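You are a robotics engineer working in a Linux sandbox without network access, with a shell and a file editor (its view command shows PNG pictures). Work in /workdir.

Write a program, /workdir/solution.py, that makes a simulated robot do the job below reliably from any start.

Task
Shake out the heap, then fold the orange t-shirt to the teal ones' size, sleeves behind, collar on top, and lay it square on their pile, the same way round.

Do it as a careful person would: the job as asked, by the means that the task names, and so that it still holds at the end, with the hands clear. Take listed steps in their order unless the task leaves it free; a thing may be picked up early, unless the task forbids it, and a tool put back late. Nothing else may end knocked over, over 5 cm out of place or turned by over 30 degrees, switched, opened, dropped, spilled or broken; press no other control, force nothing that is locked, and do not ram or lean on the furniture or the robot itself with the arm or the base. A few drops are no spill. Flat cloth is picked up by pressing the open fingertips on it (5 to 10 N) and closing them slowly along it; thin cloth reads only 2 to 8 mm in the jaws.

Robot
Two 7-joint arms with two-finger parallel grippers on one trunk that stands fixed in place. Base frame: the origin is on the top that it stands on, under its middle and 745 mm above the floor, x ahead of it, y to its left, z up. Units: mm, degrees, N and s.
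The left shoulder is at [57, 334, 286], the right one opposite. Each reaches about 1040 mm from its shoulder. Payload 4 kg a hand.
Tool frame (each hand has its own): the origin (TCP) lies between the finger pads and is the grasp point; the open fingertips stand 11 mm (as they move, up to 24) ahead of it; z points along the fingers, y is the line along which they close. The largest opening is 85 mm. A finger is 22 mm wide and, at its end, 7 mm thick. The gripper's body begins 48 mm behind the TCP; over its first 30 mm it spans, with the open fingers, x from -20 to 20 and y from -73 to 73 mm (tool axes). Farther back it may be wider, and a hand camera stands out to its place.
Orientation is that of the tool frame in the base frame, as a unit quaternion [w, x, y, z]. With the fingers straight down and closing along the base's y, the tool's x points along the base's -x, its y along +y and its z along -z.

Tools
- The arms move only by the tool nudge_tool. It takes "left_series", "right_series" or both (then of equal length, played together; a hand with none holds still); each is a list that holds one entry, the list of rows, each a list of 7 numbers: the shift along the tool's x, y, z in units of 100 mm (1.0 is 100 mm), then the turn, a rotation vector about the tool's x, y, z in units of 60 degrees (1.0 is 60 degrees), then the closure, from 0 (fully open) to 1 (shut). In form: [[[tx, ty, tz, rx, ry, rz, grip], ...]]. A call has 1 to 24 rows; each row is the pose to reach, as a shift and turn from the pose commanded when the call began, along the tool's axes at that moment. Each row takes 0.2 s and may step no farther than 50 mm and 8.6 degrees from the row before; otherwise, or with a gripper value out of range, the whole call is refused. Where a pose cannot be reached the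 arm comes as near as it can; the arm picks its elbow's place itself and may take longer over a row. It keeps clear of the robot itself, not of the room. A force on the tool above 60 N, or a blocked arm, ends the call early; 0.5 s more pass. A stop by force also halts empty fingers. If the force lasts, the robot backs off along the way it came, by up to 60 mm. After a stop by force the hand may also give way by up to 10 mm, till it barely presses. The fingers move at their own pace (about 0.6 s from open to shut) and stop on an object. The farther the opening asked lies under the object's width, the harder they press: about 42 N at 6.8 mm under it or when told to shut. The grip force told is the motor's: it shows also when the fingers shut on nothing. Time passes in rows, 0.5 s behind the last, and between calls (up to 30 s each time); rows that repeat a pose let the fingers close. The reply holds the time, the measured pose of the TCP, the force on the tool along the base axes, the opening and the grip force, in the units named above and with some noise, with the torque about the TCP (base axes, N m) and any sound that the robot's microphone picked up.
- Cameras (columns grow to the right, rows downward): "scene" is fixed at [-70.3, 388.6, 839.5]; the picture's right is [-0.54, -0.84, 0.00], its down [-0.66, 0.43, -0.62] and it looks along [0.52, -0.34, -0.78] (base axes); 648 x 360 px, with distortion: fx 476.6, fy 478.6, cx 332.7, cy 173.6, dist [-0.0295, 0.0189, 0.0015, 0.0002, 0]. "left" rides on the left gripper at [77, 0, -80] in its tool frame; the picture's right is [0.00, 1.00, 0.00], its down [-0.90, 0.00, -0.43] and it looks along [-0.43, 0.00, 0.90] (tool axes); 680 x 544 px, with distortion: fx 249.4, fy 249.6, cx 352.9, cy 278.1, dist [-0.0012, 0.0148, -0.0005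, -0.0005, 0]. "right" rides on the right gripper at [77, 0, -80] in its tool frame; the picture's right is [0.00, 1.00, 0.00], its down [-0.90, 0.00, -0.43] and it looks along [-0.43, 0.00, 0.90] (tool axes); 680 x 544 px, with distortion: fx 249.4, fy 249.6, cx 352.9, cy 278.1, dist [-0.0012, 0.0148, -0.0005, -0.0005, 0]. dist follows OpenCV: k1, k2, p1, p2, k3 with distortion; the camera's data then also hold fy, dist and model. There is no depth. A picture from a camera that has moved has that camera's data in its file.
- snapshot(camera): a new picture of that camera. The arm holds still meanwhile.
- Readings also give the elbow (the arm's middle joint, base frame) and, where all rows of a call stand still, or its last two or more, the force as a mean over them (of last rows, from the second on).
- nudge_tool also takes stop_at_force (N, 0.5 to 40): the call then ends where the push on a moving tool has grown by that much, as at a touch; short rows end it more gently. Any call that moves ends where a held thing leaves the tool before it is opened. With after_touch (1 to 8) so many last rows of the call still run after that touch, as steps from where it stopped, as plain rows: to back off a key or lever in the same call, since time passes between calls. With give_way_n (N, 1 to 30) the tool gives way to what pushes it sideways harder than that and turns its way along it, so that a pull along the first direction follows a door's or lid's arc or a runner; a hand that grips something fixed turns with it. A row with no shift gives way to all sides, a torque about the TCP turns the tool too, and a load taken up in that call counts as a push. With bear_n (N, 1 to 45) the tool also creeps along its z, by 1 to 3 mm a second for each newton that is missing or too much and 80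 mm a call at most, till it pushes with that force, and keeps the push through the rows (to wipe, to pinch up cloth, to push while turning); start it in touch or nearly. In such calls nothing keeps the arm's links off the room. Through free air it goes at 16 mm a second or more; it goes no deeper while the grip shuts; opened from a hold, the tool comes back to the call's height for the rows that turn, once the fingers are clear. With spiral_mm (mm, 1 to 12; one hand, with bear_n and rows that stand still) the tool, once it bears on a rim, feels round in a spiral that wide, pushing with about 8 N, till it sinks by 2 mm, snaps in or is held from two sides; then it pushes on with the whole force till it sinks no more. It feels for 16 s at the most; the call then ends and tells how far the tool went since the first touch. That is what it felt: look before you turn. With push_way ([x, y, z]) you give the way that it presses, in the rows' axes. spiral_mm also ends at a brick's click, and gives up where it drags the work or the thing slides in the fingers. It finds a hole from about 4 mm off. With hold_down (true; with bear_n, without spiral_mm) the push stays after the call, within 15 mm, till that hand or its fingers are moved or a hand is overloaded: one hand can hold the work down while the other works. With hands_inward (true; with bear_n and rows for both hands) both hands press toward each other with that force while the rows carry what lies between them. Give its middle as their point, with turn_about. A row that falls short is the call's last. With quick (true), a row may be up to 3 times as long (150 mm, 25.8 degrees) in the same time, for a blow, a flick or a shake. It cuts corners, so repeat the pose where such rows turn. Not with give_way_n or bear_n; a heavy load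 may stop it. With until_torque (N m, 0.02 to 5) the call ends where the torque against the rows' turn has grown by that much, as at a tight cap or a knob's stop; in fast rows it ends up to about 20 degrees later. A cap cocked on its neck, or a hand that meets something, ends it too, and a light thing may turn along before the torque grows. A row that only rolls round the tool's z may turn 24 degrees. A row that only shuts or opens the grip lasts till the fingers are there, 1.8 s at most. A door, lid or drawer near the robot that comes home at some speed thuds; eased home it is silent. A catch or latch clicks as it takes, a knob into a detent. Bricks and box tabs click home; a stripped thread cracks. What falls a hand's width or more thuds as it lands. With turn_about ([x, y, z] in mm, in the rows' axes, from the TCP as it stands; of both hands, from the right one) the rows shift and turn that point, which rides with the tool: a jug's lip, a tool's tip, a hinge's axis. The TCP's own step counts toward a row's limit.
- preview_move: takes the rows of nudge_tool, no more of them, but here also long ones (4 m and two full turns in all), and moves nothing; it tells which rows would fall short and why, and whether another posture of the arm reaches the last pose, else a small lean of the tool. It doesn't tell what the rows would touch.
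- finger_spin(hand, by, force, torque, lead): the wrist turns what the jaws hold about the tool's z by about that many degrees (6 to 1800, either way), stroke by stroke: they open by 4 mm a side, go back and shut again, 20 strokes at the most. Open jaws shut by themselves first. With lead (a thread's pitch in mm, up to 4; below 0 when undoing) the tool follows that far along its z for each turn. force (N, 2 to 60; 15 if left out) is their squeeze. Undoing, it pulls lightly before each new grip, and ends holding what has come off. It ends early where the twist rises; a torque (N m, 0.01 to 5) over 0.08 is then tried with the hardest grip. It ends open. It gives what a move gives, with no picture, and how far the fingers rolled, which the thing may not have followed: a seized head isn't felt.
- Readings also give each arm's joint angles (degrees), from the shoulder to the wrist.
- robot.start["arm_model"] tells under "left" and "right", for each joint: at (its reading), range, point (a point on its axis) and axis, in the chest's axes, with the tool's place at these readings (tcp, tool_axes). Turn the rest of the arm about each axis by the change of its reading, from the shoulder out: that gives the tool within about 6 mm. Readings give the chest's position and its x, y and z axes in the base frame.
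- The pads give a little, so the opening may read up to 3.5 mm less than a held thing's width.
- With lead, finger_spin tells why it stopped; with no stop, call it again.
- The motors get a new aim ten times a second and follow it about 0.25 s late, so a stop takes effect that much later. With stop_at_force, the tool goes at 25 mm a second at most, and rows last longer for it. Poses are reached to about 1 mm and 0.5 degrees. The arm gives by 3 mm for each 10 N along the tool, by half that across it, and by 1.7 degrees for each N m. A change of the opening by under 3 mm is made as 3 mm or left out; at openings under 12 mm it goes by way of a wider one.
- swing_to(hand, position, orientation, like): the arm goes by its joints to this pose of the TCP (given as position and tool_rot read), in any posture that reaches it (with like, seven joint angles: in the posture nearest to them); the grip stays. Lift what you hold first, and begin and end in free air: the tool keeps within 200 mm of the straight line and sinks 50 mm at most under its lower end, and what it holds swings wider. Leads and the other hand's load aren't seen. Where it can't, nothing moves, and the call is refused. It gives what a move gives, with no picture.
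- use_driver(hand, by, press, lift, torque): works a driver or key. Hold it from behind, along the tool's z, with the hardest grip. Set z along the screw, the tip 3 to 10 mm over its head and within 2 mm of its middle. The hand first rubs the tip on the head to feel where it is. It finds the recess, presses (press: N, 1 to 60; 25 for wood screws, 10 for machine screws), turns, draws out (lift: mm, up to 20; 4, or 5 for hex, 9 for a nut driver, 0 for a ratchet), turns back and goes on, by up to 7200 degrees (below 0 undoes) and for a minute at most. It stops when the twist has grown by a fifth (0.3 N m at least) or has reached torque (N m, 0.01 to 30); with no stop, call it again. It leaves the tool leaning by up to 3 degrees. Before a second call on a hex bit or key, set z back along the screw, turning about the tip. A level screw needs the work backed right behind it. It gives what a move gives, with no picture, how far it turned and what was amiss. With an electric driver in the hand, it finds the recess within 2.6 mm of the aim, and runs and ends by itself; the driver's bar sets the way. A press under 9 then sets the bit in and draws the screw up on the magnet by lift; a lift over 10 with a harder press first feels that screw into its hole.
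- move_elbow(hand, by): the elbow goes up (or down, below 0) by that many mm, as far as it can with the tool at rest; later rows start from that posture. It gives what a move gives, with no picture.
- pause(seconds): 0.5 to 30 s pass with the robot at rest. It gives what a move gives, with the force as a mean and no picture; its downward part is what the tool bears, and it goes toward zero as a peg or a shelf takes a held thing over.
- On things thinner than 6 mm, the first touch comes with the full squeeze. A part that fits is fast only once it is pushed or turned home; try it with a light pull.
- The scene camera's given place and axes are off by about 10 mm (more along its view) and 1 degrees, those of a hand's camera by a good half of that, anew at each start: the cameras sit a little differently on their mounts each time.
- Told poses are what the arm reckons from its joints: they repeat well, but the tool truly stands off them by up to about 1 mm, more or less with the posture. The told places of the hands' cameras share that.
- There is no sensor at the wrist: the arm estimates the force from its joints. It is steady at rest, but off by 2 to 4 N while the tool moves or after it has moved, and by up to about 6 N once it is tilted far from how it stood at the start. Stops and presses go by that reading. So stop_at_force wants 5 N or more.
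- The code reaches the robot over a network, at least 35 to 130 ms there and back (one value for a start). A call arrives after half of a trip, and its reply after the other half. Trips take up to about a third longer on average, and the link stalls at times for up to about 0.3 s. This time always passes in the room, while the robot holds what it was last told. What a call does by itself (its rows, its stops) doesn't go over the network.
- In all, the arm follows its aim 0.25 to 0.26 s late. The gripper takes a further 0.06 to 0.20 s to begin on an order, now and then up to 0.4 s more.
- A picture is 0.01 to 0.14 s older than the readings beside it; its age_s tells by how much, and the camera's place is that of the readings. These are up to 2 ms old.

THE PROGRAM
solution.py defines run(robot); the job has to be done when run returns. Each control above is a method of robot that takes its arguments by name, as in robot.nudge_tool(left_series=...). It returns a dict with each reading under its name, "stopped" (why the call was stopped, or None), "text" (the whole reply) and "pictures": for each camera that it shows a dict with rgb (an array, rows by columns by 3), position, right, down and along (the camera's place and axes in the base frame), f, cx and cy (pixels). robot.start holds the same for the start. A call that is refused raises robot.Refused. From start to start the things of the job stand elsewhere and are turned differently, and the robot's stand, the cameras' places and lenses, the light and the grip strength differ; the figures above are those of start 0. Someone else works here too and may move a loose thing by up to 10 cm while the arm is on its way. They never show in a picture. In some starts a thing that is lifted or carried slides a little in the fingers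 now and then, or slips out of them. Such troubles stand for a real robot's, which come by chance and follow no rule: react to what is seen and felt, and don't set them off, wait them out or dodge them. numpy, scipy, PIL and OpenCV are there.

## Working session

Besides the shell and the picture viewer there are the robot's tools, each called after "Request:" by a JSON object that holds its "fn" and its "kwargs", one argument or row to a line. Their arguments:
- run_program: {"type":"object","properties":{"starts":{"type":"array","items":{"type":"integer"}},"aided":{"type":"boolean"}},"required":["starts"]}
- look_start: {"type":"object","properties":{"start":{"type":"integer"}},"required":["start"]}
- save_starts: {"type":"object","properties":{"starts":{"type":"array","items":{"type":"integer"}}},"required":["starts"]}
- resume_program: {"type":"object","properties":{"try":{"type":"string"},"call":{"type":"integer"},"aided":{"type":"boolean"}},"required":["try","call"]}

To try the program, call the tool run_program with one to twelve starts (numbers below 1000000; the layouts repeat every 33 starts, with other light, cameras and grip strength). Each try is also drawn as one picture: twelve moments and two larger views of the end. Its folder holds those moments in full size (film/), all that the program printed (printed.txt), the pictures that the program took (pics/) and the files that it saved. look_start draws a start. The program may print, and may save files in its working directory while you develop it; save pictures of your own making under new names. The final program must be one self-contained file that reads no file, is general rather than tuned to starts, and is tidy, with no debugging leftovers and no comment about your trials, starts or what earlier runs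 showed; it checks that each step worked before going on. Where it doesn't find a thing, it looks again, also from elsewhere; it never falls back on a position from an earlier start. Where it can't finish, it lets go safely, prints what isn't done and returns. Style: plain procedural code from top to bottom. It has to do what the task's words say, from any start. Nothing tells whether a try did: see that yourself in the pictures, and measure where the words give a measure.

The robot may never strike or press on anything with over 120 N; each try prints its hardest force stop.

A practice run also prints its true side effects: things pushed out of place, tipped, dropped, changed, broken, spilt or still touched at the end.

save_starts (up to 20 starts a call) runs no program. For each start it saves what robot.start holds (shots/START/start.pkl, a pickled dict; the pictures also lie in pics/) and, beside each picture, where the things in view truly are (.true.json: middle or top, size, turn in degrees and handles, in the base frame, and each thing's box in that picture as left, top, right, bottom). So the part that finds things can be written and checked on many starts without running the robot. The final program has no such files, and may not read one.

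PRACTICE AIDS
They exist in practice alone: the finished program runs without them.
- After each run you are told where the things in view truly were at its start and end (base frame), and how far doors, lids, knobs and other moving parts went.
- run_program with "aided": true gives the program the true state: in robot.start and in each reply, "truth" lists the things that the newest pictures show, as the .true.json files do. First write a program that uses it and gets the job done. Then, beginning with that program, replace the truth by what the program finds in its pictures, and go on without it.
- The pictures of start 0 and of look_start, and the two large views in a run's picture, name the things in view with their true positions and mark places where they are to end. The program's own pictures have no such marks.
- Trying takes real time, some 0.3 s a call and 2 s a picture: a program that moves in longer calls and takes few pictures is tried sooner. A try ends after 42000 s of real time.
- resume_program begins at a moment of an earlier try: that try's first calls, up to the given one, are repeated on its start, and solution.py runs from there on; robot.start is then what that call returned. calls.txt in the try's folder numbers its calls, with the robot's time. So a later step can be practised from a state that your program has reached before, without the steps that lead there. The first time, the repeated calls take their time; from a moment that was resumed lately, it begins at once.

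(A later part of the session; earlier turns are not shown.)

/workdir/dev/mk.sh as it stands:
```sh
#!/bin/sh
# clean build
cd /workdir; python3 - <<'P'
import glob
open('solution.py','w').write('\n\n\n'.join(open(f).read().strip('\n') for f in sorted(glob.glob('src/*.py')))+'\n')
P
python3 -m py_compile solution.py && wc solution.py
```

```bash
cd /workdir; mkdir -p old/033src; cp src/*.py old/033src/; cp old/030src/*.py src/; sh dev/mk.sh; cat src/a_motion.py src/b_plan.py
```

```text
 1404  8921 65109 solution.py
"""Shake out a heaped t-shirt, fold it and lay it on a pile of folded ones, with two arms.

The table, the pile, its tray and the heap are found with the hand cameras. Where the tray is in the way it is slid
aside, and put back at the end. The shirt is shaken out by its sleeves, laid face down by its hem, folded in at both
sides and then in half, and drawn onto the pile with its front up. It is looked at after every step.

A hand's pose is seven numbers: x, y, z of the shut fingertips, yaw, the wrist's lean toward x and toward y,
and the opening. At yaw 0 the fingers close along y. A "way" is a heading in the table's plane; "along" and
"across" (to the left) are measured from it. Units are mm and degrees.
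"""
import cv2
import numpy as np
from scipy import ndimage
from scipy.optimize import least_squares
from scipy.spatial.transform import Rotation as Rot

HANDS = ("left", "right")
SIDES = (1, -1)
SHOULDERS = np.array([[60.0, 330.0, 286.0], [60.0, -330.0, 286.0]])
UPPER_ARM, FOREARM, HAND, TIP = 421.0, 314.0, 309.5, 24.4
ROUNDING = 5.5  # by so much a folded shirt's shaded edge reaches beyond its outline in a picture
PATIENCE = 480  # s after which the job is not begun anew

# The robot, its last readings, the hands' aims, and what has been found of the room.
S = {}


class Setback(Exception):
    """A step did not go as it should."""


class Knock(Exception):
    """An arm has run into something, so the room is not as it is thought to be."""


def require(condition, trouble):
    if not condition:
        raise Setback(trouble)


# ---------------------------------------------------------------- geometry

def unit(way):
    return np.array([np.cos(np.radians(way)), np.sin(np.radians(way))])


def axes(way):
    return np.array([unit(way), unit(way + 90)])


def heading(v):
    return np.degrees(np.arctan2(v[..., 1], v[..., 0]))


def wrap(angle):
    return (angle + 180) % 360 - 180


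def length(v):
    return np.linalg.norm(v, axis=-1)


def box_distance(points, centre, way, half):
    """Signed distance in the plane from points to a rectangle."""
    beyond = np.abs(local(points[..., :2], centre, way)) - half
    return length(np.maximum(beyond, 0)) + np.minimum(beyond.max(-1), 0)


def box_corners(half):
    return half * np.array([(1, 1), (1, -1), (-1, -1), (-1, 1)])


def distance_to(thing, points):
    return box_distance(points, *(S[thing][name] for name in ("centre", "way", "half")))


def past_edges(points):
    """How far points lie beyond each of the table's edges."""
    return points[..., :2] @ unit(S["table"][0]) - S["table"][1]


def out_of_bounds(points, slack=15):
    """The room is not surveyed, so the arms reach out past the table only toward the front and the left."""
    return (past_edges(points) - np.where(np.abs(wrap(S["table"][0] - 25)) < 85, 220, slack)).max(-1)


def local(points, origin, way):
    return (points - origin) @ axes(way).T


def frame(origin, way):
    """A function that makes poses from measures along and across a way."""
    def pose(along, across, z, yaw=0, opening=0, lean=(0, 0)):
        return np.array([*(origin + (along, across) @ axes(way)), z, way + yaw, *(lean @ axes(way)), opening], float)
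    return pose


def orient(q):
    lean = Rot.from_rotvec([-q[5], q[4], 0], degrees=True)
    return lean * Rot.from_euler("z", q[3], degrees=True) * Rot.from_quat([0, 1, 0, 0])


def behind(q, by):
    """The point so far behind the fingertips."""
    return q[:3] - orient(q).apply([0, 0, by])


def alter(q, by=(0, 0, 0), back=0.0, opening=None):
    return np.array([*(behind(q, back) + by), *q[3:6], q[6] if opening is None else opening])


# ---------------------------------------------------------------- moving

def call(name, **arguments):
    try:
        reply = getattr(S["robot"], name)(**arguments)
    except S["robot"].Refused as refusal:
        raise Setback(str(refusal)) from refusal
    if "left_position" in reply:
        S["now"] = reply
    return reply


def reading(k, name):
    return np.array(S["now"][f"{HANDS[k]}_{name}"], float)


def measured(k):
    """The pose of hand k, with the yaw counted on as the last joint has turned."""
    turn = Rot.from_quat(np.roll(reading(k, "tool_rot"), -1))
    up = -turn.apply([0, 0, 1])
    lean = unit(heading(up)) * np.degrees(np.arccos(np.clip(up[2], -1, 1)))
    yaw = heading((Rot.from_rotvec([lean[1], -lean[0], 0], degrees=True) * turn).apply([-1, 0, 0]))
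    tcp = reading(k, "position")
    rough = heading(tcp + up * HAND - SHOULDERS[k]) + 180 - SIDES[k] * reading(k, "joint angles")[6]
    return np.array([*(tcp - up * TIP), rough + wrap(yaw - rough), *lean, reading(k, "finger_gap")])


def series(path):
    """The rows that lead both hands through a list of pairs of poses."""
    rows = {}
    for k, hand in enumerate(HANDS):
        start, into = behind(S["aim"][k], TIP), orient(S["aim"][k]).inv()
        rows[hand + "_series"] = [[
            np.r_[into.apply(behind(q, TIP) - start) / 100, (into * orient(q)).as_rotvec(degrees=True) / 60,
                  np.clip(1 - q[6] / 85, 0, 1)].tolist() for q in np.array(path)[:, k]]]
    return rows


def subdivide(keys, step):
    """Pairs of poses that lead from the hands' aims through some keys, at most step mm apart."""
    path = [S["aim"]]
    for pair in np.array(keys):
        far = max(length(behind(a, TIP) - behind(b, TIP)) for a, b in zip(pair, path[-1]))
        change = pair - path[-1]
        turn = (np.abs(change[:, 3]) + length(change[:, 4:6])).max()
        rows = int(np.ceil(max(1, far / step, turn / (20 if step > 49 else 8.3))))
        path += list(np.linspace(path[-1], pair, rows + 1)[1:])
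    return np.array(path[1:])


def links(k, joints):
    """The places of an arm's joints and of its TCP, the joints' axes, and the tool's turn."""
    model = S["model"][HANDS[k]]
    points, shafts = np.array([*model["point"], model["tcp"]]) + S["now"]["chest position"], np.array(model["axis"], float)
    turn = Rot.from_matrix(np.transpose(model["tool_axes"]))
    for i, angle in enumerate(joints - model["at"]):
        bend = Rot.from_rotvec(shafts[i] * angle, degrees=True)
        points[i:], shafts[i:], turn = bend.apply(points[i:] - points[i]) + points[i], bend.apply(shafts[i:]), bend * turn
    return points, shafts, turn


def elbows_clear(keys):
    """Whether the elbows keep within bounds on the way, given that the joints always move as little as they can."""
    for k in (0, 1):
        joints, out = reading(k, "joint angles"), []
        for q in np.repeat(subdivide(keys, 48)[:, k], 2, axis=0):
            points, shafts, turn = links(k, joints)
            miss = np.r_[(behind(q, TIP) - points[7]) / 1000, (orient(q) * turn.inv()).as_rotvec()]
            rates = np.vstack([np.cross(shafts, points[7] - points[:7]).T / 1000, shafts.T])
            change = np.degrees(np.linalg.lstsq(rates, miss, rcond=0.003)[0])
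            joints = joints + change / max(1, np.abs(change).max() / 15)
            out.append(out_of_bounds(points[3]))
        if max(out) > max(-52, out[0] + 5):
            return False
    return True


def track(keys, step=48.0, **options):
    """Move both hands through pairs of poses, by at most step mm a row."""
    if not elbows_clear(keys):
        raise Setback("an elbow would swing out too far")
    path = subdivide(keys, step)
    for first in range(0, len(path), 24):
        part = path[first:first + 24]
        reply = call("nudge_tool", **series(part), quick=step > 49, **options)
        S["aim"] = part[-1]
        if reply["stopped"] or "out of reach" in reply["text"]:
            S["aim"] = np.array([measured(k) for k in (0, 1)])
            S["aim"][:, 6] *= S["aim"][:, 6] > 18
            trouble = reply["stopped"] or "an arm fell short"
            raise Knock(trouble) if "passed its limit" in trouble else Setback(trouble)


# ---------------------------------------------------------------- planning

# Balls that cover a hand: place in the tool frame, share of the opening added to y, radius.
HAND_BALLS = np.array([
    [0, 4, 8, 0.5, 13], [0, -4, 8, -0.5, 13], [0, 12, -25, 0.5, 18], [0, -12, -25, -0.5, 18],
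    [0, 38, -58, 0.21, 19], [0, -38, -58, -0.21, 19], [0, 0, -95, 0, 43], [-38, 0, -95, 0, 26],
    [85, 0, -92, 0, 20], [55, 28, -150, 0, 22], [55, -28, -150, 0, 22], [0, 0, -145, 0, 43],
    [0, 0, -200, 0, 43], [0, 0, -255, 0, 48], [0, 0, -HAND, 0, 60]])
RADII = np.r_[HAND_BALLS[:, 4], 46, 46, 48, 66, 52, 52, 52, 52].astype(np.float32)
# Balls that cover the arms' feet and the mast between them.
POSTS = np.array(
    [[60, s * 330, z, r] for s in SIDES for z, r in ((15, 50), (60, 50), (105, 50), (150, 52), (205, 58), (286, 68))]
    + [[0, 0, 30, 52], [45, 0, 115, 32], [0, 0, 110, 36]]
    + [[35 - 0.21 * z, 0, z, 26] for z in range(160, 800, 55)], np.float32)
EFFORT = 800  # the cost of sliding the tray aside, against that of working in cramped room


def over(x):
    return np.maximum(x, 0) ** 2


def dot(a, b):
    return (a * b).sum(-1)


def distances(a, b):
    return np.sqrt(np.abs(dot(a, a)[..., None] + dot(b, b)[..., None, :] - 2 * a @ np.swapaxes(b, -1, -2)))


def arm(k, q):
    """For poses of hand k with the elbow up: the balls that cover the arm, its joint angles, and the tool's y."""
    lean = Rot.from_rotvec((q[..., [5, 4, 4]] * [-1, 1, 0]).reshape(-1, 3), degrees=True).as_matrix()
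    lean = lean.reshape(*q.shape[:-1], 3, 3)
    c, s = unit(q[..., 3:4])
    x, y, z = -c * lean[..., 0] - s * lean[..., 1], c * lean[..., 1] - s * lean[..., 0], -lean[..., 2]
    hand = (q[..., :3] - TIP * z)[..., None, :] + HAND_BALLS[:, :4] @ np.stack([x, y, z, y * q[..., 6:]], -2)
    reach = hand[..., -1, :] - SHOULDERS[k]
    far, way = length(reach), heading(reach)
    spread = np.arccos(np.clip((UPPER_ARM ** 2 + far ** 2 - FOREARM ** 2) / (2 * UPPER_ARM * far), -1, 1))
    tilt = np.arctan2(length(reach[..., :2]), reach[..., 2]) - spread
    upper = UPPER_ARM * np.stack([*(np.sin(tilt) * unit(way)), np.cos(tilt)], -1)
    fore, left = (reach - upper) / FOREARM, np.stack([*unit(way + 90), 0 * way], -1)
    limbs = [upper + fore * t for t in (235, 160, 85)] + [upper * t for t in (1, 0.8, 0.6, 0.4, 0.2)]
    roll = q[..., 3] - way
    roll = roll + wrap(np.degrees(np.arctan2(-dot(fore, y), -dot(fore, x))) - roll)
    bend = [np.degrees(np.arccos(np.clip(dot(fore, v), -1, 1))) for v in (upper / UPPER_ARM, z)]
    twist = np.degrees(np.arctan2(dot(z, left), dot(z, np.cross(left, fore))))
    joints = [-SIDES[k] * way, np.degrees(tilt), 0 * way, bend[0], SIDES[k] * twist, bend[1], SIDES[k] * (180 - roll)]
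    return np.concatenate([hand, SHOULDERS[k] + np.stack(limbs, -2)], -2).astype(np.float32), joints, y


def arm_strain(k, q, margin):
    """An arm's balls, how badly it nears its limits and the things around, and how uneasy the posture is."""
    balls, joints, closing = arm(k, q)
    n = len(HAND_BALLS)
    far = length(balls[..., n - 1, :] - SHOULDERS[k])
    strain = over(255 + margin - far) + over(far - 712 + margin / 2)
    strain += 16 * over(joints[5] - 110 + margin / 3) + 4 * over(np.abs(joints[6]) - 155 + margin / 2)
    strain += over(RADII[:-4, None] + POSTS[:, 3] + margin - distances(balls[..., :-4, :], POSTS[:, :3])).max(-1).sum(-1)
    slack = np.where(np.arange(len(RADII)) < n, -60, 15)[:, None]
    strain += over(out_of_bounds(balls, slack) + RADII + margin - 12)[..., :-3].sum(-1)
    palm = balls[..., 2:9, :]
    strain += over(RADII[2:9] + 5 - palm[..., 2]).sum(-1)
    if "pile" in S:
        strain += over(RADII[2:9] - np.maximum(distance_to("pile", palm) - 4, palm[..., 2] - S["pile"]["top"] - 8)).sum(-1)
    # An upright upper arm or a hand that leans out of the arm's plane swivels the elbow; pinching fingers need to be level.
    unease = 0.15 * over(16 - joints[1]) + 6 * margin * np.sin(np.radians(joints[4:6])).prod(0) ** 2
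    unease += 6 * (closing[..., 2] * q[..., 6]) ** 2 * ((q[..., 2] < 70) & (q[..., 6] > 38))
    return balls, strain, unease


def crowding(a, b, margin):
    return over(RADII[:, None] + RADII + margin - distances(a, b)).max(-1).sum(-1)


def departure(q, wish, grip):
    """How far paths lie from their wish; after the frame in which the hands grip, their yaw counts from that one's."""
    off = q - wish
    off[:, grip + 1:, :, 3] -= off[:, grip:grip + 1, :, 3]
    return off


def relax(q, wish, weight, margin, lead, steps):
    """Bend paths (choice, frame, hand, pose) clear of trouble, near their wish; an endless weight pins a value."""
    free = np.isfinite(weight)
    weight = np.where(free, weight, 0)
    probes = np.vstack([np.zeros(7), np.eye(7)[:6] * 0.5])[:, None, None, :]
    smooth = np.array([0.002, 0.002, 0.002, 0.02, 0.03, 0.03, 0])
    apart = np.full((len(weight), 1, 1), margin, np.float32)
    apart[:lead + 1] += 30
    grip = lead + 2 if lead else 0
    size, last = free * np.array([8, 8, 8, 4, 3, 3, 0.0]), 0
    for _ in range(steps):
        (a, strain_a, unease_a), (b, strain_b, unease_b) = (arm_strain(k, q[:, :, k] + probes, margin) for k in (0, 1))
        cost = np.stack([strain_a + unease_a + crowding(a, b[0], apart), strain_b + unease_b + crowding(a[0], b, apart)], -1)
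        off = departure(q, wish, grip)
        slope = 2 * weight * off
        slope[..., :6] += np.moveaxis(cost[1:] - cost[0], 0, -1) * 2
        kink = 2 * smooth * np.diff(off, axis=1)
        slope[:, 1:] += kink
        slope[:, :-1] -= kink
        sign = np.sign(slope) * (np.abs(slope) > 0.02)
        size = size * np.where(sign * last < 0, 0.5, np.where(sign * last > 0, 1.15, 1))
        q, last = q - sign * size, sign * (sign * last >= 0)
    fine = np.concatenate(np.linspace(q[:, :-1], q[:, 1:], 4)[1:], 1)
    (a, strain_a, unease_a), (b, strain_b, unease_b) = (arm_strain(k, fine[:, :, k], margin - 6) for k in (0, 1))
    strain = (strain_a + strain_b + crowding(a, b, margin - 6)).max(1)
    return q, 5 * strain + (weight * departure(q, wish, grip) ** 2).sum((1, 2, 3)) + (unease_a + unease_b).sum(1) / 3


def wound(k, poses):
    """Poses with their yaw counted as the last joint allows."""
    middle = heading(poses[:, :3] - SHOULDERS[k]).mean() + 180
    return poses + np.eye(7)[3] * 360 * np.round((middle - poses[:, 3].mean()) / 360)


def plan(path, margin, lead=0, turns=(0,)):
    """Ways to follow a wished path of pairs of poses, best first.

    The hands may lean and yaw. With lead, so many free frames lead to the path; without, the hands go on as
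    they stand. With several turns, each hand adds one of them to its yaw, and either may take either part.
    """
    wishes, dislike = [], []
    for order in ([0, 1], [1, 0])[:len(turns)]:
        for turn in [(a, b) for a in turns for b in turns]:
            wish = np.array(path)[:, order]
            wish[..., 3] += turn
            for k in (0, 1):
                if lead:
                    wish[:, k] = wound(k, wish[:, k])
                else:
                    wish[:, k, 3] += 180 * np.round((S["aim"][k, 3] - wish[0, k, 3]) / 180)
            before = np.linspace(S["aim"], wish[0], lead + 2)[:-1]
            for pair in before[1:]:
                gap = pair[0, :2] - pair[1, :2]
                pair[:, :2] += np.outer(SIDES, unit(heading(gap + (0, 30))) * max(0, 290 - length(gap)) / 2)
            wishes.append(np.concatenate([before, wish]))
            dislike.append(0.1 * np.abs(wish[0, :, 3] - S["aim"][:, 3]).max() + 0.05 * over(wish[0, 1, 1] - wish[0, 0, 1]))
    wish, dislike = np.array(wishes), np.array(dislike)
    weight = np.full(wish.shape[1:], np.inf)
    weight[1:, :, 3:6] = 0.05, 0.02, 0.02
    weight[1:][(wish[:, 1:, :, [2, 6]] > (90, 18)).all((0, -1)), :2] = 0.03
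    weight[1:lead + 1, :, :4] = 0.002, 0.002, np.inf, 0.005
    upright = wish.copy()
    upright[:, lead + 1:, :, 4:6] = 0
    q, cost = relax(upright, wish, weight, margin, lead, 12)
    best = np.argsort(cost + dislike)[:6]
    q, cost = relax(q[best], wish[best], weight, margin, lead, 26)
    return q[np.argsort(cost + dislike[best]), 1:]


def aside(k, busy):
    """A pose in which hand k waits, clear of the other hand's poses."""
    ways, now = SIDES[k] * np.arange(-20, 101, 10.0), S["aim"][k]
    roll = np.clip(now[3] - heading(now[:3] - SHOULDERS[k]), 60, 300)
    q = np.array([frame(SHOULDERS[k, :2], way)(430, 0, 380, roll, 85) for way in ways])
    balls, strain, _ = arm_strain(k, q, 40)
    strain += crowding(balls[:, None], arm(1 - k, np.array(busy))[0], 70).max(1)
    return q[np.argmin(strain + 0.1 * length(q[:, :2] - now[:2]))]


def find_room(trunk, sleeves, pinches, passes, trays):
    """Where a shirt, the places to pinch it and the places that the hands pass fit best on the table.

    Gives a cost, an origin and a way for each of some places of the tray.
    """
    weights, half = np.r_[np.ones(len(trunk)), [0.4] * len(sleeves)], S["tray"]["half"]
    cloth, pinches, passes = np.array(trunk + sleeves), np.array(pinches), np.array(pinches + passes)
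    middle = (np.max(trunk, 0) + np.min(trunk, 0)) / 2
    spots = grid(np.array([390, -100]), 0, 190, 220, 10).reshape(-1, 1, 2)
    ways, costs = 0.6 * S["table"][0][0] + np.arange(-35, 36, 5), []
    for way in ways:
        c, p, h = (spots + (points - middle) @ axes(way) for points in (cloth, pinches, passes))
        brink = past_edges(p).max(-1)
        cost = 0.5 * over(past_edges(c).max(-1) + 15) @ weights + (2 * over(brink + 35) + 0.02 * over(brink + 110)).sum(1)
        cost += 0.0004 * over(length(h[..., None, :] - SHOULDERS[:, :2]).max(-1) - 690).sum(1)
        cost += 0.01 * over(np.abs(h[..., 1]) + 50 - SHOULDERS[0, 1]).sum(1)
        for post, closest, easy in (((20, 0), 90, 150), (SHOULDERS[0, :2], 115, 220), (SHOULDERS[1, :2], 115, 220)):
            cost += 10 * over(62 - box_distance(spots[:, 0], post, way, np.ptp(trunk, axis=0) / 2))
            cost += (4 * over(closest - length(h - post)) + 0.008 * over(easy - length(h - post))).sum(1)
        costs.append(cost + 0.1 * (way - ways.mean()) ** 2)
    costs, rooms = np.array(costs), []
    i, j = np.nonzero(costs < costs.min() + 8000)
    c, p = (np.float32(spots[j] + (points - middle) @ np.moveaxis(axes(ways[i]), 2, 0)) for points in (cloth, pinches))
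    for centre, way in trays:
        near, gripped = (box_distance(points, centre, way, half) for points in (c, p))
        cost = costs[i, j] + (0.05 * over(60 - near) + 0.7 * over(-near)) @ weights
        cost += (0.1 * over(70 - gripped) + 2 * over(40 - gripped)).sum(1)
        best = cost.argmin()
        rooms.append((cost[best], spots[j[best], 0] - middle @ axes(ways[i[best]]), ways[i[best]]))
    return rooms


def mirrored(points):
    return [(along, s * across) for along, across in points for s in SIDES]


def flat_room(trays):
    """Room for the flat shirt, from the middle of its hem toward its collar."""
    trunk = [(a, b) for a in np.linspace(0, 345, 8) for b in (-158, 0, 158)] + mirrored([(0, 70), (378, 120), (412, 60)])
    passes = mirrored([(a, 145) for a in range(55, 506, 45)] + [(10, 25), (10, 75)])
    return find_room(trunk, mirrored([(255, 200), (335, 200)]), mirrored([(15, 148), (305, 195), (8, 70)]), passes, trays)


def spread_path(half):
    """Along, across and z of the hands as they lay down, from its far edge on, a shirt that hangs by its sleeves."""
    return np.linspace((75, half, 285), (-275, min(half, 185), 62), 4)


def spread_room(trays, half=217):
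    """Room to lay out a hanging shirt, from the middle of its far edge."""
    path = spread_path(half)[:, :2]
    trunk = [(a, b) for a in np.linspace(0, -305, 5) for b in (-165, 0, 165)]
    passes = mirrored(np.vstack(np.linspace(path[:-1], path[1:], 3)))
    return find_room(trunk, mirrored([path[-1] + (-35, 35)]), mirrored([(15, 110), (-25, 190)]), passes, trays)


def tray_place():
    return S["tray"]["centre"], S["tray"]["way"]


def is_off_tray():
    return distance_to("tray", S["shirt"]["edge"]).min() > 8


def better_tray_place():
    """A place to slide the tray to, where the heap touches it or that is worth the room it makes; else None."""
    (home, turned), half, heap = tray_place(), S["tray"]["half"], S["shirt"]["edge"]
    places, efforts = [(home, turned)], [0 if is_off_tray() else np.inf]
    if efforts[0] + flat_room(places)[0][0] + spread_room(places)[0][0] < EFFORT:
        return None
    for way in turned, turned + np.clip((S["table"][0][0] - turned + 45) % 90 - 45, -22, 22):
        for centre in grid(home, S["table"][0][0], 240, 240, 20)[::2].reshape(-1, 2):
            far, jut = length(centre - home), past_edges(centre + box_corners(half) @ axes(way)).max(0)
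            to_robot, to_heap = (box_distance(points, centre, way, half).min() for points in (POSTS[:13], heap))
            away = (centre - home) @ (home - heap.mean(0)) > 0
            if away and to_robot > 100 and to_heap > 30 and jut.max() < 48 and 30 < far < 280:
                awkward = 0.2 * over(jut - 15).sum() + 0.02 * over(length(centre - SHOULDERS[:, :2]).max() - 650)
                places.append((centre, way))
                efforts.append(EFFORT + far + 2 * abs(way - turned) + awkward)
    costs = [flat[0] + spread[0] for flat, spread in zip(flat_room(places), spread_room(places))]
    best = np.argmin(np.add(costs, efforts))
    return places[best] if best else None
```

```bash
cd /workdir; cat src/c_see.py
```

```text
# ---------------------------------------------------------------- pictures

CELL = 2.0


def largest(mask):
    mask = ndimage.binary_opening(mask, iterations=2).astype(np.uint8)
    disc = cv2.getStructuringElement(cv2.MORPH_ELLIPSE, (7, 7))
    labels, count = ndimage.label(cv2.morphologyEx(mask, cv2.MORPH_CLOSE, disc))
    return ndimage.binary_fill_holes(labels == 1 + np.bincount(labels.ravel())[1:].argmax()) if count else labels > 0


def picture(k, shot):
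    """A shot of hand k's camera without its distortion, cut off above the fingers, with its colours told apart."""
    lens = np.array([[shot["f"], 0, shot["cx"]], [0, shot.get("fy", shot["f"]), shot["cy"]], [0, 0, 1]], float)
    rgb = cv2.undistort(np.maximum(shot["rgb"], 1), lens, np.array(shot.get("dist", [0] * 5), float))
    rgb = rgb[:int(shot["cy"] + 0.1 * shot["f"])]
    return {"hand": k, "rgb": rgb, "shown": ndimage.binary_erosion(rgb.any(-1), iterations=3), **colours(rgb),
            "lens": lens, "place": np.array(shot["position"], float),
            "axes": np.array([shot[a] for a in ("right", "down", "along")], float)}


def colours(rgb):
    """How orange, how green and how warm each pixel is, and a mask of all that is as warm as wood."""
    red, green, blue = np.moveaxis(np.log(cv2.GaussianBlur(rgb.astype(np.float32), (0, 0), 1) + 4), -1, 0)
    warm = (red - blue > 0.15) & (red - green > 0.07) & (red > 4)
    return {"tint": np.stack([1.3 * red - blue, green - (red + blue) / 2, red - blue], -1), "warm": warm}


def wood_tint(pics):
    """The table's tint in the pictures of one camera, taken just in front of the robot."""
    chart = grid(np.array([220, 0]), 0, 160, 300, 5)
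    tints = [seen_at(p, p["tint"], chart, 0)[seen_at(p, np.uint8(p["warm"]), chart, 0) > 0] for p in pics]
    return np.median(np.vstack(tints), 0)


def remounted(pic, mount):
    """The picture with its camera shifted and turned a little."""
    return dict(pic, place=pic["place"] + mount[:3] @ pic["axes"],
                axes=Rot.from_rotvec(mount[3:], degrees=True).as_matrix() @ pic["axes"])


def calibrated(pic):
    """The picture with its camera set right, masks of the shirts and of wood, and how like the tray it looks."""
    wood = S["wood"][pic["hand"]]
    glow, green, warmth = np.moveaxis(pic["tint"] - wood, -1, 0)
    wooden = pic["warm"] & (warmth > -0.45 * wood[2])
    teal = (green - warmth / 2 > 0.48) & (green > 0.07) & (pic["rgb"][..., 1] > 36)
    return dict(remounted(pic, S["mounts"][pic["hand"]]), orange=largest(wooden & (glow > 0.26)), teal=largest(teal),
                wood=wooden, tray=np.where(wooden, np.clip(green / 0.03 - 1, -1, 1), -1))


def snapshot(k):
    return calibrated(picture(k, call("snapshot", camera=HANDS[k])["pictures"][HANDS[k]]))


def rays(pic, pixels):
    ray = np.c_[pixels, np.ones(len(pixels))] @ np.linalg.inv(pic["lens"]).T @ pic["axes"]
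    return ray / length(ray)[:, None]


def pixels_of(pic, points, z):
    seen = (np.insert(points, 2, z, axis=-1) - pic["place"]) @ (pic["lens"] @ pic["axes"]).T
    return np.where(seen[..., 2:] > 1, seen[..., :2] / np.maximum(seen[..., 2:], 1), -9).astype(np.float32)


def grid(centre, way, along, across, cell=CELL):
    """Points round a centre, in rows along a way and columns across it."""
    steps = [np.arange(-half, half + cell / 2, cell) for half in (along, across)]
    return centre + np.stack(np.meshgrid(*steps, indexing="ij"), -1) @ axes(way)


def seen_at(pic, image, points, z):
    """What an image of the picture's size holds at a grid of points; 0 where they are out of view."""
    return cv2.remap(image, pixels_of(pic, points, z), None, cv2.INTER_LINEAR)


def match_features(views):
    """For pairs of views: their indices, and the pixels at which both show the same features."""
    chart, finder, found = grid(np.array([400, 50]), 0, 450, 600, 1.5), cv2.SIFT_create(900, contrastThreshold=0.008), []
    for pic in views:
        grey = cv2.cvtColor(pic["rgb"], cv2.COLOR_RGB2GRAY)
        inside = cv2.erode(seen_at(pic, pic["shown"].astype(np.uint8), chart, 0), np.ones((15, 15)))
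        points, looks = finder.detectAndCompute(seen_at(pic, grey, chart, 0), inside)
        spots = chart[0, 0] + np.array([p.pt[::-1] for p in points]).reshape(-1, 2) * 1.5
        found.append((pixels_of(pic, spots, 0), looks))
    pairs = []
    for a in range(len(views)):
        for b in range(a):
            if min(len(found[a][0]), len(found[b][0])) > 5:
                near = cv2.BFMatcher().knnMatch(found[a][1], found[b][1], k=2)
                sure = [m for m, rival in near if m.distance < 0.75 * rival.distance]
                pairs.append((a, b, found[a][0][[m.queryIdx for m in sure]], found[b][0][[m.trainIdx for m in sure]]))
    return pairs


def crossings(views, pairs):
    """For each pair of rays to one feature: the angle by which they miss each other, and the height at which they cross."""
    found = []
    for a, b, at_a, at_b in pairs:
        u, v, base = rays(views[a], at_a), rays(views[b], at_b), views[b]["place"] - views[a]["place"]
        normal, off_u, off_v = np.cross(u, v), np.cross(base, u), np.cross(base, v)
        found.append([normal @ base / np.hypot(length(off_u), length(off_v)),
                      views[a]["place"][2] + u[:, 2] * dot(off_v, normal) / dot(normal, normal)])
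    return np.hstack(found)


def find_mounts(views):
    """How the hand cameras sit, so that rays to one feature meet, those to the table at height 0; and the pile's height."""
    pairs, usual = match_features(views), np.array([4, 4, 4, 0.35, 0.35, 0.35])
    kinds = [np.stack([p["wood"] & ~p["orange"] & (cv2.blur(p["tray"], (5, 5)) < 0), p["teal"]]) for p in views]
    kinds = [ndimage.binary_erosion(masks, np.ones((1, 9, 9))) for masks in kinds]
    on_table, on_pile = np.hstack([kinds[a][:, at[:, 1].astype(int), at[:, 0].astype(int)] for a, _, at, _ in pairs])
    require(on_pile.any(), "the pile's height cannot be made out")

    def crossed(x):
        return crossings([remounted(pic, x.reshape(2, 6)[pic["hand"]] * usual) for pic in views], pairs)

    def misfit(x, scale):
        miss, z = crossed(x)
        return np.r_[x, np.tanh(np.r_[miss, z[on_table] / 1500] / scale) * scale / 0.002]

    x = np.zeros(12)
    for scale in (0.02, 0.007, 0.003):
        x = least_squares(misfit, x, args=(scale,), max_nfev=8).x
    return x.reshape(2, 6) * usual, np.median(crossed(x)[1, on_pile])


def best_fit(pic, score, corners, z, centre, ways, reach):
    """The place and way at which a polygon covers the highest score, and the mean score under it."""
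    half = np.ceil(np.abs(corners).max(0) / CELL) * CELL
    shape = np.zeros((2 * half / CELL + 1).astype(int), np.float32)
    cv2.fillPoly(shape, [np.round((corners + half)[:, ::-1] / CELL).astype(np.int32)], 1)
    fits = []
    for way in ways:
        points = grid(centre, way, *(half + reach))
        match = cv2.matchTemplate(cv2.GaussianBlur(seen_at(pic, score, points, z), (0, 0), 2), shape, cv2.TM_CCORR)
        at = np.array(np.unravel_index(match.argmax(), match.shape))
        fits.append((centre + (at * CELL - reach) @ axes(way), way, match.max() / shape.sum()))
    return max(fits, key=lambda fit: fit[2])


def outline(pic, mask, z):
    """The edge of a mask on the level z, as points 2 mm apart that run anticlockwise."""
    rims = cv2.findContours(cv2.resize(mask.astype(np.uint8), None, fx=3, fy=3), cv2.RETR_EXTERNAL, cv2.CHAIN_APPROX_NONE)[0]
    require(rims, "a shirt is not in view")
    ray = rays(pic, (max(rims, key=len)[:, 0] - 1) / 3)
    edge = pic["place"][:2] + ray[:, :2] * (z - pic["place"][2]) / np.minimum(ray[:, 2:], -0.05)
    edge = ndimage.gaussian_filter1d(edge, 3, axis=0, mode="wrap")
    walked = np.r_[0, length(np.diff(edge, axis=0)).cumsum()]
    return np.stack([np.interp(np.arange(0, walked[-1], CELL), walked, c) for c in edge.T], -1)


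def find_table(pics):
    """The outward ways of the table's four edges and their distances, as far as the pictures show its top."""
    chart = grid(np.zeros(2), 0, 1100, 1100, 5)
    votes = sum(seen_at(p, np.float32(np.where(p["teal"] | p["wood"], 1.5, -1) * p["shown"]), chart, 0) for p in pics)
    votes, fits = np.sign(votes) - np.float32(0.03), []
    for way in range(-60, 30):
        at = ((grid(np.zeros(2), way, 1000, 1000, 5) + 1100) / 5).astype(np.float32)
        score = cv2.remap(votes, at[..., 1], at[..., 0], cv2.INTER_LINEAR)
        spans = [(170, 260), (170, 260)]
        for axis in (0, 1, 0, 1):
            sums = np.moveaxis(score, axis, 0)[:, slice(*spans[1 - axis])].sum(1).cumsum()
            spans[axis] = sums[:200].argmin(), 200 + sums[200:].argmax()
        (back, front), (right, left) = (np.array(spans) - 200) * 5.0
        fits.append((np.diff(sums[list(spans[1])])[0], way + 90.0 * np.arange(4), np.array([front, left, -back, -right])))
    return max(fits, key=lambda fit: fit[0])[1:]


def rectangle(edge):
    """The centre, way and half sizes of the smallest rectangle round some points, with its way along its length."""
    centre, size, way = cv2.minAreaRect(edge.astype(np.float32))
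    return np.array(centre), way + 90 * (size[0] < size[1]), np.sort(size)[::-1] / 2


def find_pile(pic, top):
    """The pile, from a picture taken above it; its way runs from the collar to the fold."""
    rims, ways = [outline(pic, pic["teal"], z) for z in (top - 6, 12)], np.arange(360.0)
    middle = rims[0].mean(0)
    reach = np.min([np.interp(ways, heading(rim - middle), length(rim - middle), period=360) for rim in rims], 0)
    edge = middle + (reach * unit(ways)).T
    centre, way, half = rectangle(edge)
    require(half[1] > half[0] / 2, "what looks teal is no pile of shirts")
    ends = (edge - centre) @ unit(way)
    hollow = -box_distance(edge, centre, way, half)
    if hollow[ends > 0.6 * half[0]].mean() > hollow[ends < -0.6 * half[0]].mean():
        way += 180
    half[1] = find_band(edge, way)[3].mean()
    return {"centre": centre, "way": wrap(way), "half": half, "top": top, "edge": local(edge, centre, way), "pic": pic}


def find_tray(pic, sizes):
    """The tray under the pile, with the one of some half sizes that fits it best."""
    pile, score = S["pile"], np.float32(np.where(pic["orange"] | pic["teal"] | ~pic["shown"], 0, pic["tray"] + 0.2))
    fits = [(*best_fit(pic, score, box_corners(half), 10, pile["centre"], pile["way"] + np.arange(-10, 11), 70), half)
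            for half in sizes]
    centre, way, _, half = max(fits, key=lambda fit: fit[2] * fit[3].prod())
    return {"centre": centre, "way": way, "half": half}


# ---------------------------------------------------------------- the shirt's outline

def area(edge):
    return cv2.contourArea(edge.astype(np.float32))


def extreme(edge, way, slack=1.5):
    """The middle of the part of an outline that reaches farthest in a way."""
    reach = edge @ unit(way)
    return edge[reach > reach.max() - slack].mean(0)


def end_at(points, across, end=1):
    """How far an outline, given along and across, reaches toward its far (1) or near (-1) end at some places across."""
    off = np.abs(points[:, 1] - np.array(across)[..., None])
    return np.where(off < off.min(-1, keepdims=True) + 2, end * points[:, 0], -np.inf).max(-1)


def side_at(points, along, side):
    """How far an outline reaches to its left (1) or right (-1) at some places along."""
    return end_at(points[:, ::-1], along, side)


def find_collar(points):
    """The middle between the two peaks that a collar makes in the far end of an outline, and how marked they are."""
    across = np.arange(-50, 51, 2.0)
    ends = np.maximum(end_at(points, across[:, None] + [-72, -52, 0, 52, 72]), points[:, 0].max() - 45)
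    score = ndimage.gaussian_filter1d(ends @ [-0.35, 0.85, -1, 0.85, -0.35], 2)
    return np.array([ends[score.argmax(), [1, 3]].mean(), across[score.argmax()]]), score.max()


def neckline(pic, collar, way, z):
    """How dark a seam arcs across the way from a collar's tips, at the depth of a front neckline."""
    deep, across = np.mgrid[25:90, -40:41]
    arcs = collar + np.stack([deep - across ** 2 / 65, across], -1) @ axes(way)
    shade = np.log(seen_at(pic, np.float32(pic["rgb"][..., :2].sum(-1)), arcs, z).mean(1) + 1)
    return (ndimage.grey_closing(shade, 15) - shade)[12:-12].max()


def find_axis(edge, way, sides=SIDES, half=0):
    """Of a shirt at full length: the hem's middle, the way and distance to the collar, and how clearly that shows.

    The middle is taken to lie half in from the given sides.
    """
    hem = edge.mean(0)
    for _ in range(3):
        points = local(edge, hem, way)
        waist = 80 - np.median(end_at(points, np.arange(-40, 41, 10), -1))
        across = np.mean([s * (np.median(side_at(points, waist + np.arange(-30, 31, 10), s)) - half) for s in sides])
        collar, clear = find_collar(points - (waist, across))
        hem, way = hem + (waist, across) @ axes(way) - 80 * unit(way + heading(collar)), way + heading(collar)
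    return hem, way, length(collar) + 80, clear


def find_band(edge, way):
    """Of a shirt with its sides folded in: its middle, way and length, and its half widths from the near end on."""
    centre = edge.mean(0)
    for _ in range(4):
        points = local(edge, centre, way)
        near, far = points[:, 0].min(), points[:, 0].max()
        along = np.linspace(near + 38, far - 38, 9)
        halves = np.array([side_at(points, along, s) for s in SIDES])
        slope, off = np.polyfit(along - along.mean(), (halves[0] - halves[1]) / 2, 1)
        centre, way = centre + (along.mean(), off) @ axes(way), way + np.degrees(np.arctan(slope))
    return centre, way, far - near, halves
```

```bash
cd /workdir; cat src/d_steps.py
```

```text
# ---------------------------------------------------------------- going, looking, pinching

LEAD = 5


def swing(k, q):
    """Take arm k to a pose by its joints, with the elbow up; tells whether it could."""
    try:
        call("swing_to", hand=HANDS[k], position=behind(q, TIP).tolist(),
             orientation=np.roll(orient(q).as_quat(), 1).tolist(), like=[float(j) for j in arm(k, q)[1]])
    except Setback:
        return False
    S["aim"][k, :6] = measured(k)[:6]
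    require(not S["now"].get("stopped"), "an arm has met something on its way")
    return True


def travel(pairs):
    """Move the empty hands through free air, and put an arm's posture right where it drifts."""
    for part in np.array_split(np.array(pairs), (len(pairs) + 1) // 2):
        try:
            track(part, 110)
        except Setback:
            if S["now"].get("stopped"):
                break
        for k, q in enumerate(part[-1]):
            if np.abs(wrap(reading(k, "joint angles") - arm(k, q)[1])).max() > 25:
                swing(k, q)
    for k in (0, 1, 0):
        if length(measured(k)[:6] - pairs[-1][k, :6]) > 6:
            swing(k, pairs[-1][k])
        S["aim"][k, :6] = measured(k)[:6]


def reachable(pairs):
    try:
        return elbows_clear(pairs) and "short" not in call("preview_move", **series(pairs[:24]))["text"]
    except Setback:
        return False


def approach(path, turns=(0, 180)):
    """Bring the hands over the start of a path; gives the path as they can follow it."""
    path = [[alter(q, (0, 0, 100)) for q in path[0]], *path]
    for margin, rank in ((12, 0), (28, 0), (20, 1), (20, 2)):
        pairs = plan(path, margin, LEAD, turns)[rank % len(turns) ** 2]
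        travel(pairs[:LEAD + 1])
        if length(S["aim"] - pairs[LEAD]).max() < 30 and reachable(pairs[LEAD + 1:]):
            return pairs[LEAD + 1:]
    raise Setback("the arms cannot follow the path")


def onward(path):
    """A path as the hands can follow it from where they stand."""
    for margin in (12, 28, 45):
        pairs = plan(path, margin)[0]
        if reachable(pairs):
            return pairs
    raise Setback("the arms cannot follow the path")


def alone(k, poses):
    """A path for hand k, with the other hand waiting aside."""
    waiting = aside(1 - k, poses)
    return [[q, waiting][::SIDES[k]] for q in poses]


def easiest(choices):
    """Of choices of a hand, its poses and a price, the index of the one that strains the arm least."""
    return np.argmin([price + sum(arm_strain(k, wound(k, np.array(poses)), 25)[1:]).max() for k, poses, price in choices])


def view(centre, way, height):
    """A picture from above a place, with its long side along a way."""
    choices = []
    for k in (0, 1):
        for turn in (90, 270):
            for lean in range(-20, 40, 4):
                q = frame(centre, way + turn)(70 - 0.12 * height, 0, 0, opening=85)
                q[4:6] = lean * unit(heading(SHOULDERS[k, :2] - centre))
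                poses = wound(k, alter(q, back=height)[None])
                choices.append((k, poses, lean ** 2 + 0.2 * np.abs(poses[0] - S["aim"][k])[[0, 1, 3]].sum()))
    k, poses, _ = choices[easiest(choices)]
    travel(plan(alone(k, poses), 15, LEAD)[0])
    return snapshot(k)


def survey(height):
    """Pictures all over the table from both hands."""
    views = []
    for x, ys, yaw in ((330, (170, -170), 90), (300, (200, -200), 0), (380, (300, -230), -90)):
        pair = np.array([[x, y, height, 180 + s * yaw, 0, 0, 85] for s, y in zip(SIDES, ys)], float)
        if not views:
            for k in [k for k in (0, 1) if not swing(k, pair[k])]:
                swing(k, pair[k])
        travel([pair])
        views += [snapshot(k) for k in (0, 1)]
    return views


def spot(colour, pics):
    """Roughly where a colour lies on the table, or None."""
    chart = grid(np.array([300, 0]), 0, 700, 800, 10)
    votes = sum(seen_at(p, np.float32(p[colour] - 0.4 * p["shown"]), chart, 20) for p in pics)
    found = largest((votes > 0.3) & (past_edges(chart).max(-1) < 0))
    return chart[found].mean(0) if found.any() else None


def look(colour, centre, way, height):
    """A picture from above that shows all of the shirts of one colour; searches where they are not as expected."""
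    for attempt in range(6):
        if centre is None:
            centre = spot(colour, survey(400 - 25 * attempt))
        if centre is not None:
            pic = view(centre, way, height)
            if pic[colour].sum() < 1500 or area(outline(pic, pic[colour], 10)) > 220000:
                centre = None
                continue
            edge = outline(pic, pic[colour], 10)
            cut = seen_at(pic, np.uint8(ndimage.binary_erosion(pic["shown"], iterations=2)), edge[None], 10)[0] == 0
            edge = local(edge, centre, way)
            off = (edge.max(0) + edge.min(0)) / 2
            if length(off) < 45 + 15 * attempt and cut.sum() < 12 + 8 * attempt ** 2:
                return pic
            if cut.any():
                off += 30 * unit(heading(edge[cut].mean(0) - off))
            centre = centre + off @ axes(way)
    raise Setback(f"no {colour} shirt is to be seen")


def follow_pile(pic):
    """Correct the pile's place from a picture in which the orange shirt covers some of it."""
    pile = S["pile"]
    score = np.float32(np.select([pic["orange"], pic["teal"], pic["shown"]], [0, 1, -1], -0.2))
    kept, best = (best_fit(pic, score, pile["edge"], pile["top"] - 6, pile["centre"], pile["way"] + turns, reach)
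                  for turns, reach in ((np.zeros(1), 0), (np.arange(-24, 25, 2), 120)))
    if best[2] > kept[2] + 0.08:
        pile.update(centre=best[0], way=best[1])
    pile["pic"] = pic


def see_pile():
    """Look where the pile and its tray stand."""
    pile, edge = S["pile"], S["shirt"]["edge"]
    if distance_to("pile", np.vstack([edge, edge.mean(0)])).min() < 0:
        follow_pile(view(pile["centre"], pile["way"], 330))
    else:
        found = find_pile(look("teal", pile["centre"], pile["way"], 330), pile["top"])
        pile.update(centre=found["centre"], way=pile["way"] + wrap(2 * (found["way"] - pile["way"])) / 2, pic=found["pic"])
    S["tray"] = find_tray(pile["pic"], [S["tray"]["half"]])


def expect(centre, way, height, thickness, end):
    """Note where the shirt is about to lie, from what height to look at it, and by which end to take it next."""
    S["shirt"].update(centre=centre, way=way, height=height, thickness=thickness, end=end)


def see_shirt():
    """Look at the orange shirt and note its outline."""
    shirt = S["shirt"]
    pic, z = look("orange", shirt["centre"], shirt["way"], shirt["height"]), shirt["thickness"]
    if distance_to("pile", outline(pic, pic["orange"], z).mean(0)) < 0:
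        z += S["pile"]["top"]
        follow_pile(pic)
    edge = outline(pic, pic["orange"], z)
    shirt.update(pic=pic, edge=edge, centre=edge.mean(0), z=z)


def check_unmoved(hands, pic, colour, z):
    """Check from close by that the cloth under some hands still lies as in an earlier picture.

    A second doubt straight after the fresh look that the first has led to is put down to the light.
    """
    changed = 0
    for k in hands:
        near, points = snapshot(k), grid(S["aim"][k, :2], 0, 70, 70)
        then, now, *shown = (seen_at(p, np.uint8(p[name]), points, z) > 0 for name in (colour, "shown") for p in (pic, near))
        changed = max(changed, ndimage.binary_erosion((then != now) & shown[0] & shown[1], iterations=3).sum())
    S["doubt"] = changed > 200 and not S["doubt"]
    require(not S["doubt"], f"the {colour} cloth seems to have moved")


def check_held():
    require(all(reading(k, "finger_gap") >= 1 for k in (0, 1)), "a hand holds nothing")


def touch(k, q):
    """The height at which hand k meets something as it comes down from a pose."""
    pair = S["aim"].copy()
    pair[k] = q
    track([pair])
    pair[k, 2] = 2
    try:
        track([pair], 5, stop_at_force=8)
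    except Setback:
        pass
    return S["aim"][k, 2]


def pinch(opened, shut):
    """Set the open fingertips down and close them slowly; rows that also stir the hand keep their pace."""
    corner = np.outer([8 * abs(orient(q).apply([1, 0, 0])[2]) for q in opened], np.eye(7)[2])
    opened, steps = opened + corner, int(np.ceil(opened[:, 6].min() / 14))
    keys = list(subdivide([[alter(q, back=by) for q in opened] for by in (14, 0, -0.3)], 22))
    for i in range(1, steps + 2):
        pair = opened + min(1, i / steps) * (shut - opened) * [1, 1, 0, 0, 0, 0, 1]
        keys.append([alter(q, orient(q).apply([0.8 * (-1) ** i, 0, 0])) for q in pair])
    track(keys)
    check_held()


def let_go(pairs):
    """Open the fingers where they stand, then draw off through some pairs of poses."""
    track([[alter(q, (0, 0, up), opening=gone[6]) for q, gone in zip(S["aim"], pairs[0])] for up in (1.5, 3)])
    track(pairs)


def by_rim(side, by=0, turn=0, yaw=90):
    """Poses that take the tray by the rim of its side 0, 1, 2 or 3, shift and turn it, and leave it."""
    (centre, way), rim = tray_place(), S["tray"]["half"][side % 2] - 3
    stations = (0, 0, 5.5, 22), (0, 0, 5.5, 0), (0.5, 0, 5.5, 0), (1, 0, 5.5, 0), (1, 6, 25, 20), (1, 30, 120, 20)
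    return [frame(centre + t * by, way + 90 * side + t * turn)(rim + out, 0, z, yaw, opening, (18, 0))
            for t, out, z, opening in stations]


def slide_tray(centre, way):
    """Take the pile's tray by its rim, where that is free, and slide it over the table to a place."""
    tray, pile, shirt, choices = S["tray"], S["pile"], S["shirt"], []
    by, turn = centre - tray["centre"], wrap(way - tray["way"])
    for side in range(4):
        for k, yaw in ((0, 90), (0, 270), (1, 90), (1, 270)):
            poses = by_rim(side, by, turn, yaw)
            free = min(distance_to("pile", poses[0]), length(shirt["edge"] - poses[0][:2]).min() + 8)
            choices.append((k, poses, 20 * over(28 - free) - 0.3 * by @ unit(tray["way"] + 90 * side)))
    k, poses, _ = choices[easiest(choices)]
    pairs, loaded = approach(alone(k, poses), (0,)), distance_to("pile", shirt["edge"].mean(0)) < 0
    check_unmoved([k], pile["pic"], *(("orange", shirt["z"]) if loaded else ("teal", pile["top"])))
    pinch(*pairs[:2])
    track(pairs[2:4], 20)

    def carried(points):
        return centre + local(points, tray["centre"], tray["way"]) @ axes(way)

    if loaded:
        shirt["edge"] = carried(shirt["edge"])
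    pile.update(centre=carried(pile["centre"]), way=pile["way"] + turn)
    tray.update(centre=centre, way=way)
    let_go(pairs[4:])


def move_tray(centre, way):
    """Slide the tray until it is seen to stand at a place; tells whether it does."""
    for _ in range(4):
        try:
            slide_tray(centre, way)
        except Setback as trouble:
            print(f"slide_tray: {trouble}.")
            set_down()
        see_pile()
        if length(centre - S["tray"]["centre"]) < 25 and abs(wrap(way - S["tray"]["way"])) < 15:
            return True
    return False


def put_tray_back(centre, way):
    """Slide the tray back to where it stood, unless the shirt is left in its way; tells whether it is there."""
    edge = S["shirt"]["edge"]
    if distance_to("pile", edge.mean(0)) > 0 and box_distance(edge, centre, way, S["tray"]["half"]).min() < 0:
        return False
    try:
        see_pile()
        return move_tray(centre, way)
    except Setback:
        return False


def get_bearings(robot):
    """Survey the table, set the cameras right, and find the pile, its tray and the heap."""
    S.clear()
    S.update(robot=robot, now=robot.start, start=robot.start["time"], model=robot.start["arm_model"], shirt={}, doubt=False,
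             mounts=np.zeros((2, 6)), wood=np.zeros((2, 3)), table=(90.0 * np.arange(4), np.array([600, 450, 200, 450])))
    S["aim"] = np.array([measured(k) for k in (0, 1)])
    views = [picture(k, robot.start["pictures"][HANDS[k]]) for k in (0, 1)] + survey(380)
    S["wood"] = [wood_tint(views[k::2]) for k in (0, 1)]
    views = [calibrated(pic) for pic in views]
    S["table"] = find_table(views)
    views.append(look("teal", spot("teal", views), S["table"][0][0], 330))
    S["mounts"], top = find_mounts(views)
    views = [calibrated(pic) for pic in views]
    S["table"] = find_table(views)
    S["pile"] = find_pile(views[-1], top)
    S["tray"] = find_tray(views[-1], [S["pile"]["half"] + margin for margin in range(24, 50, 4)])
    S["tray"] = find_tray(views[-1], grid(S["tray"]["half"], 0, 4, 4).reshape(-1, 2))
    expect(spot("orange", views), S["table"][0][0], 330, 10, 1)
    see_shirt()
```

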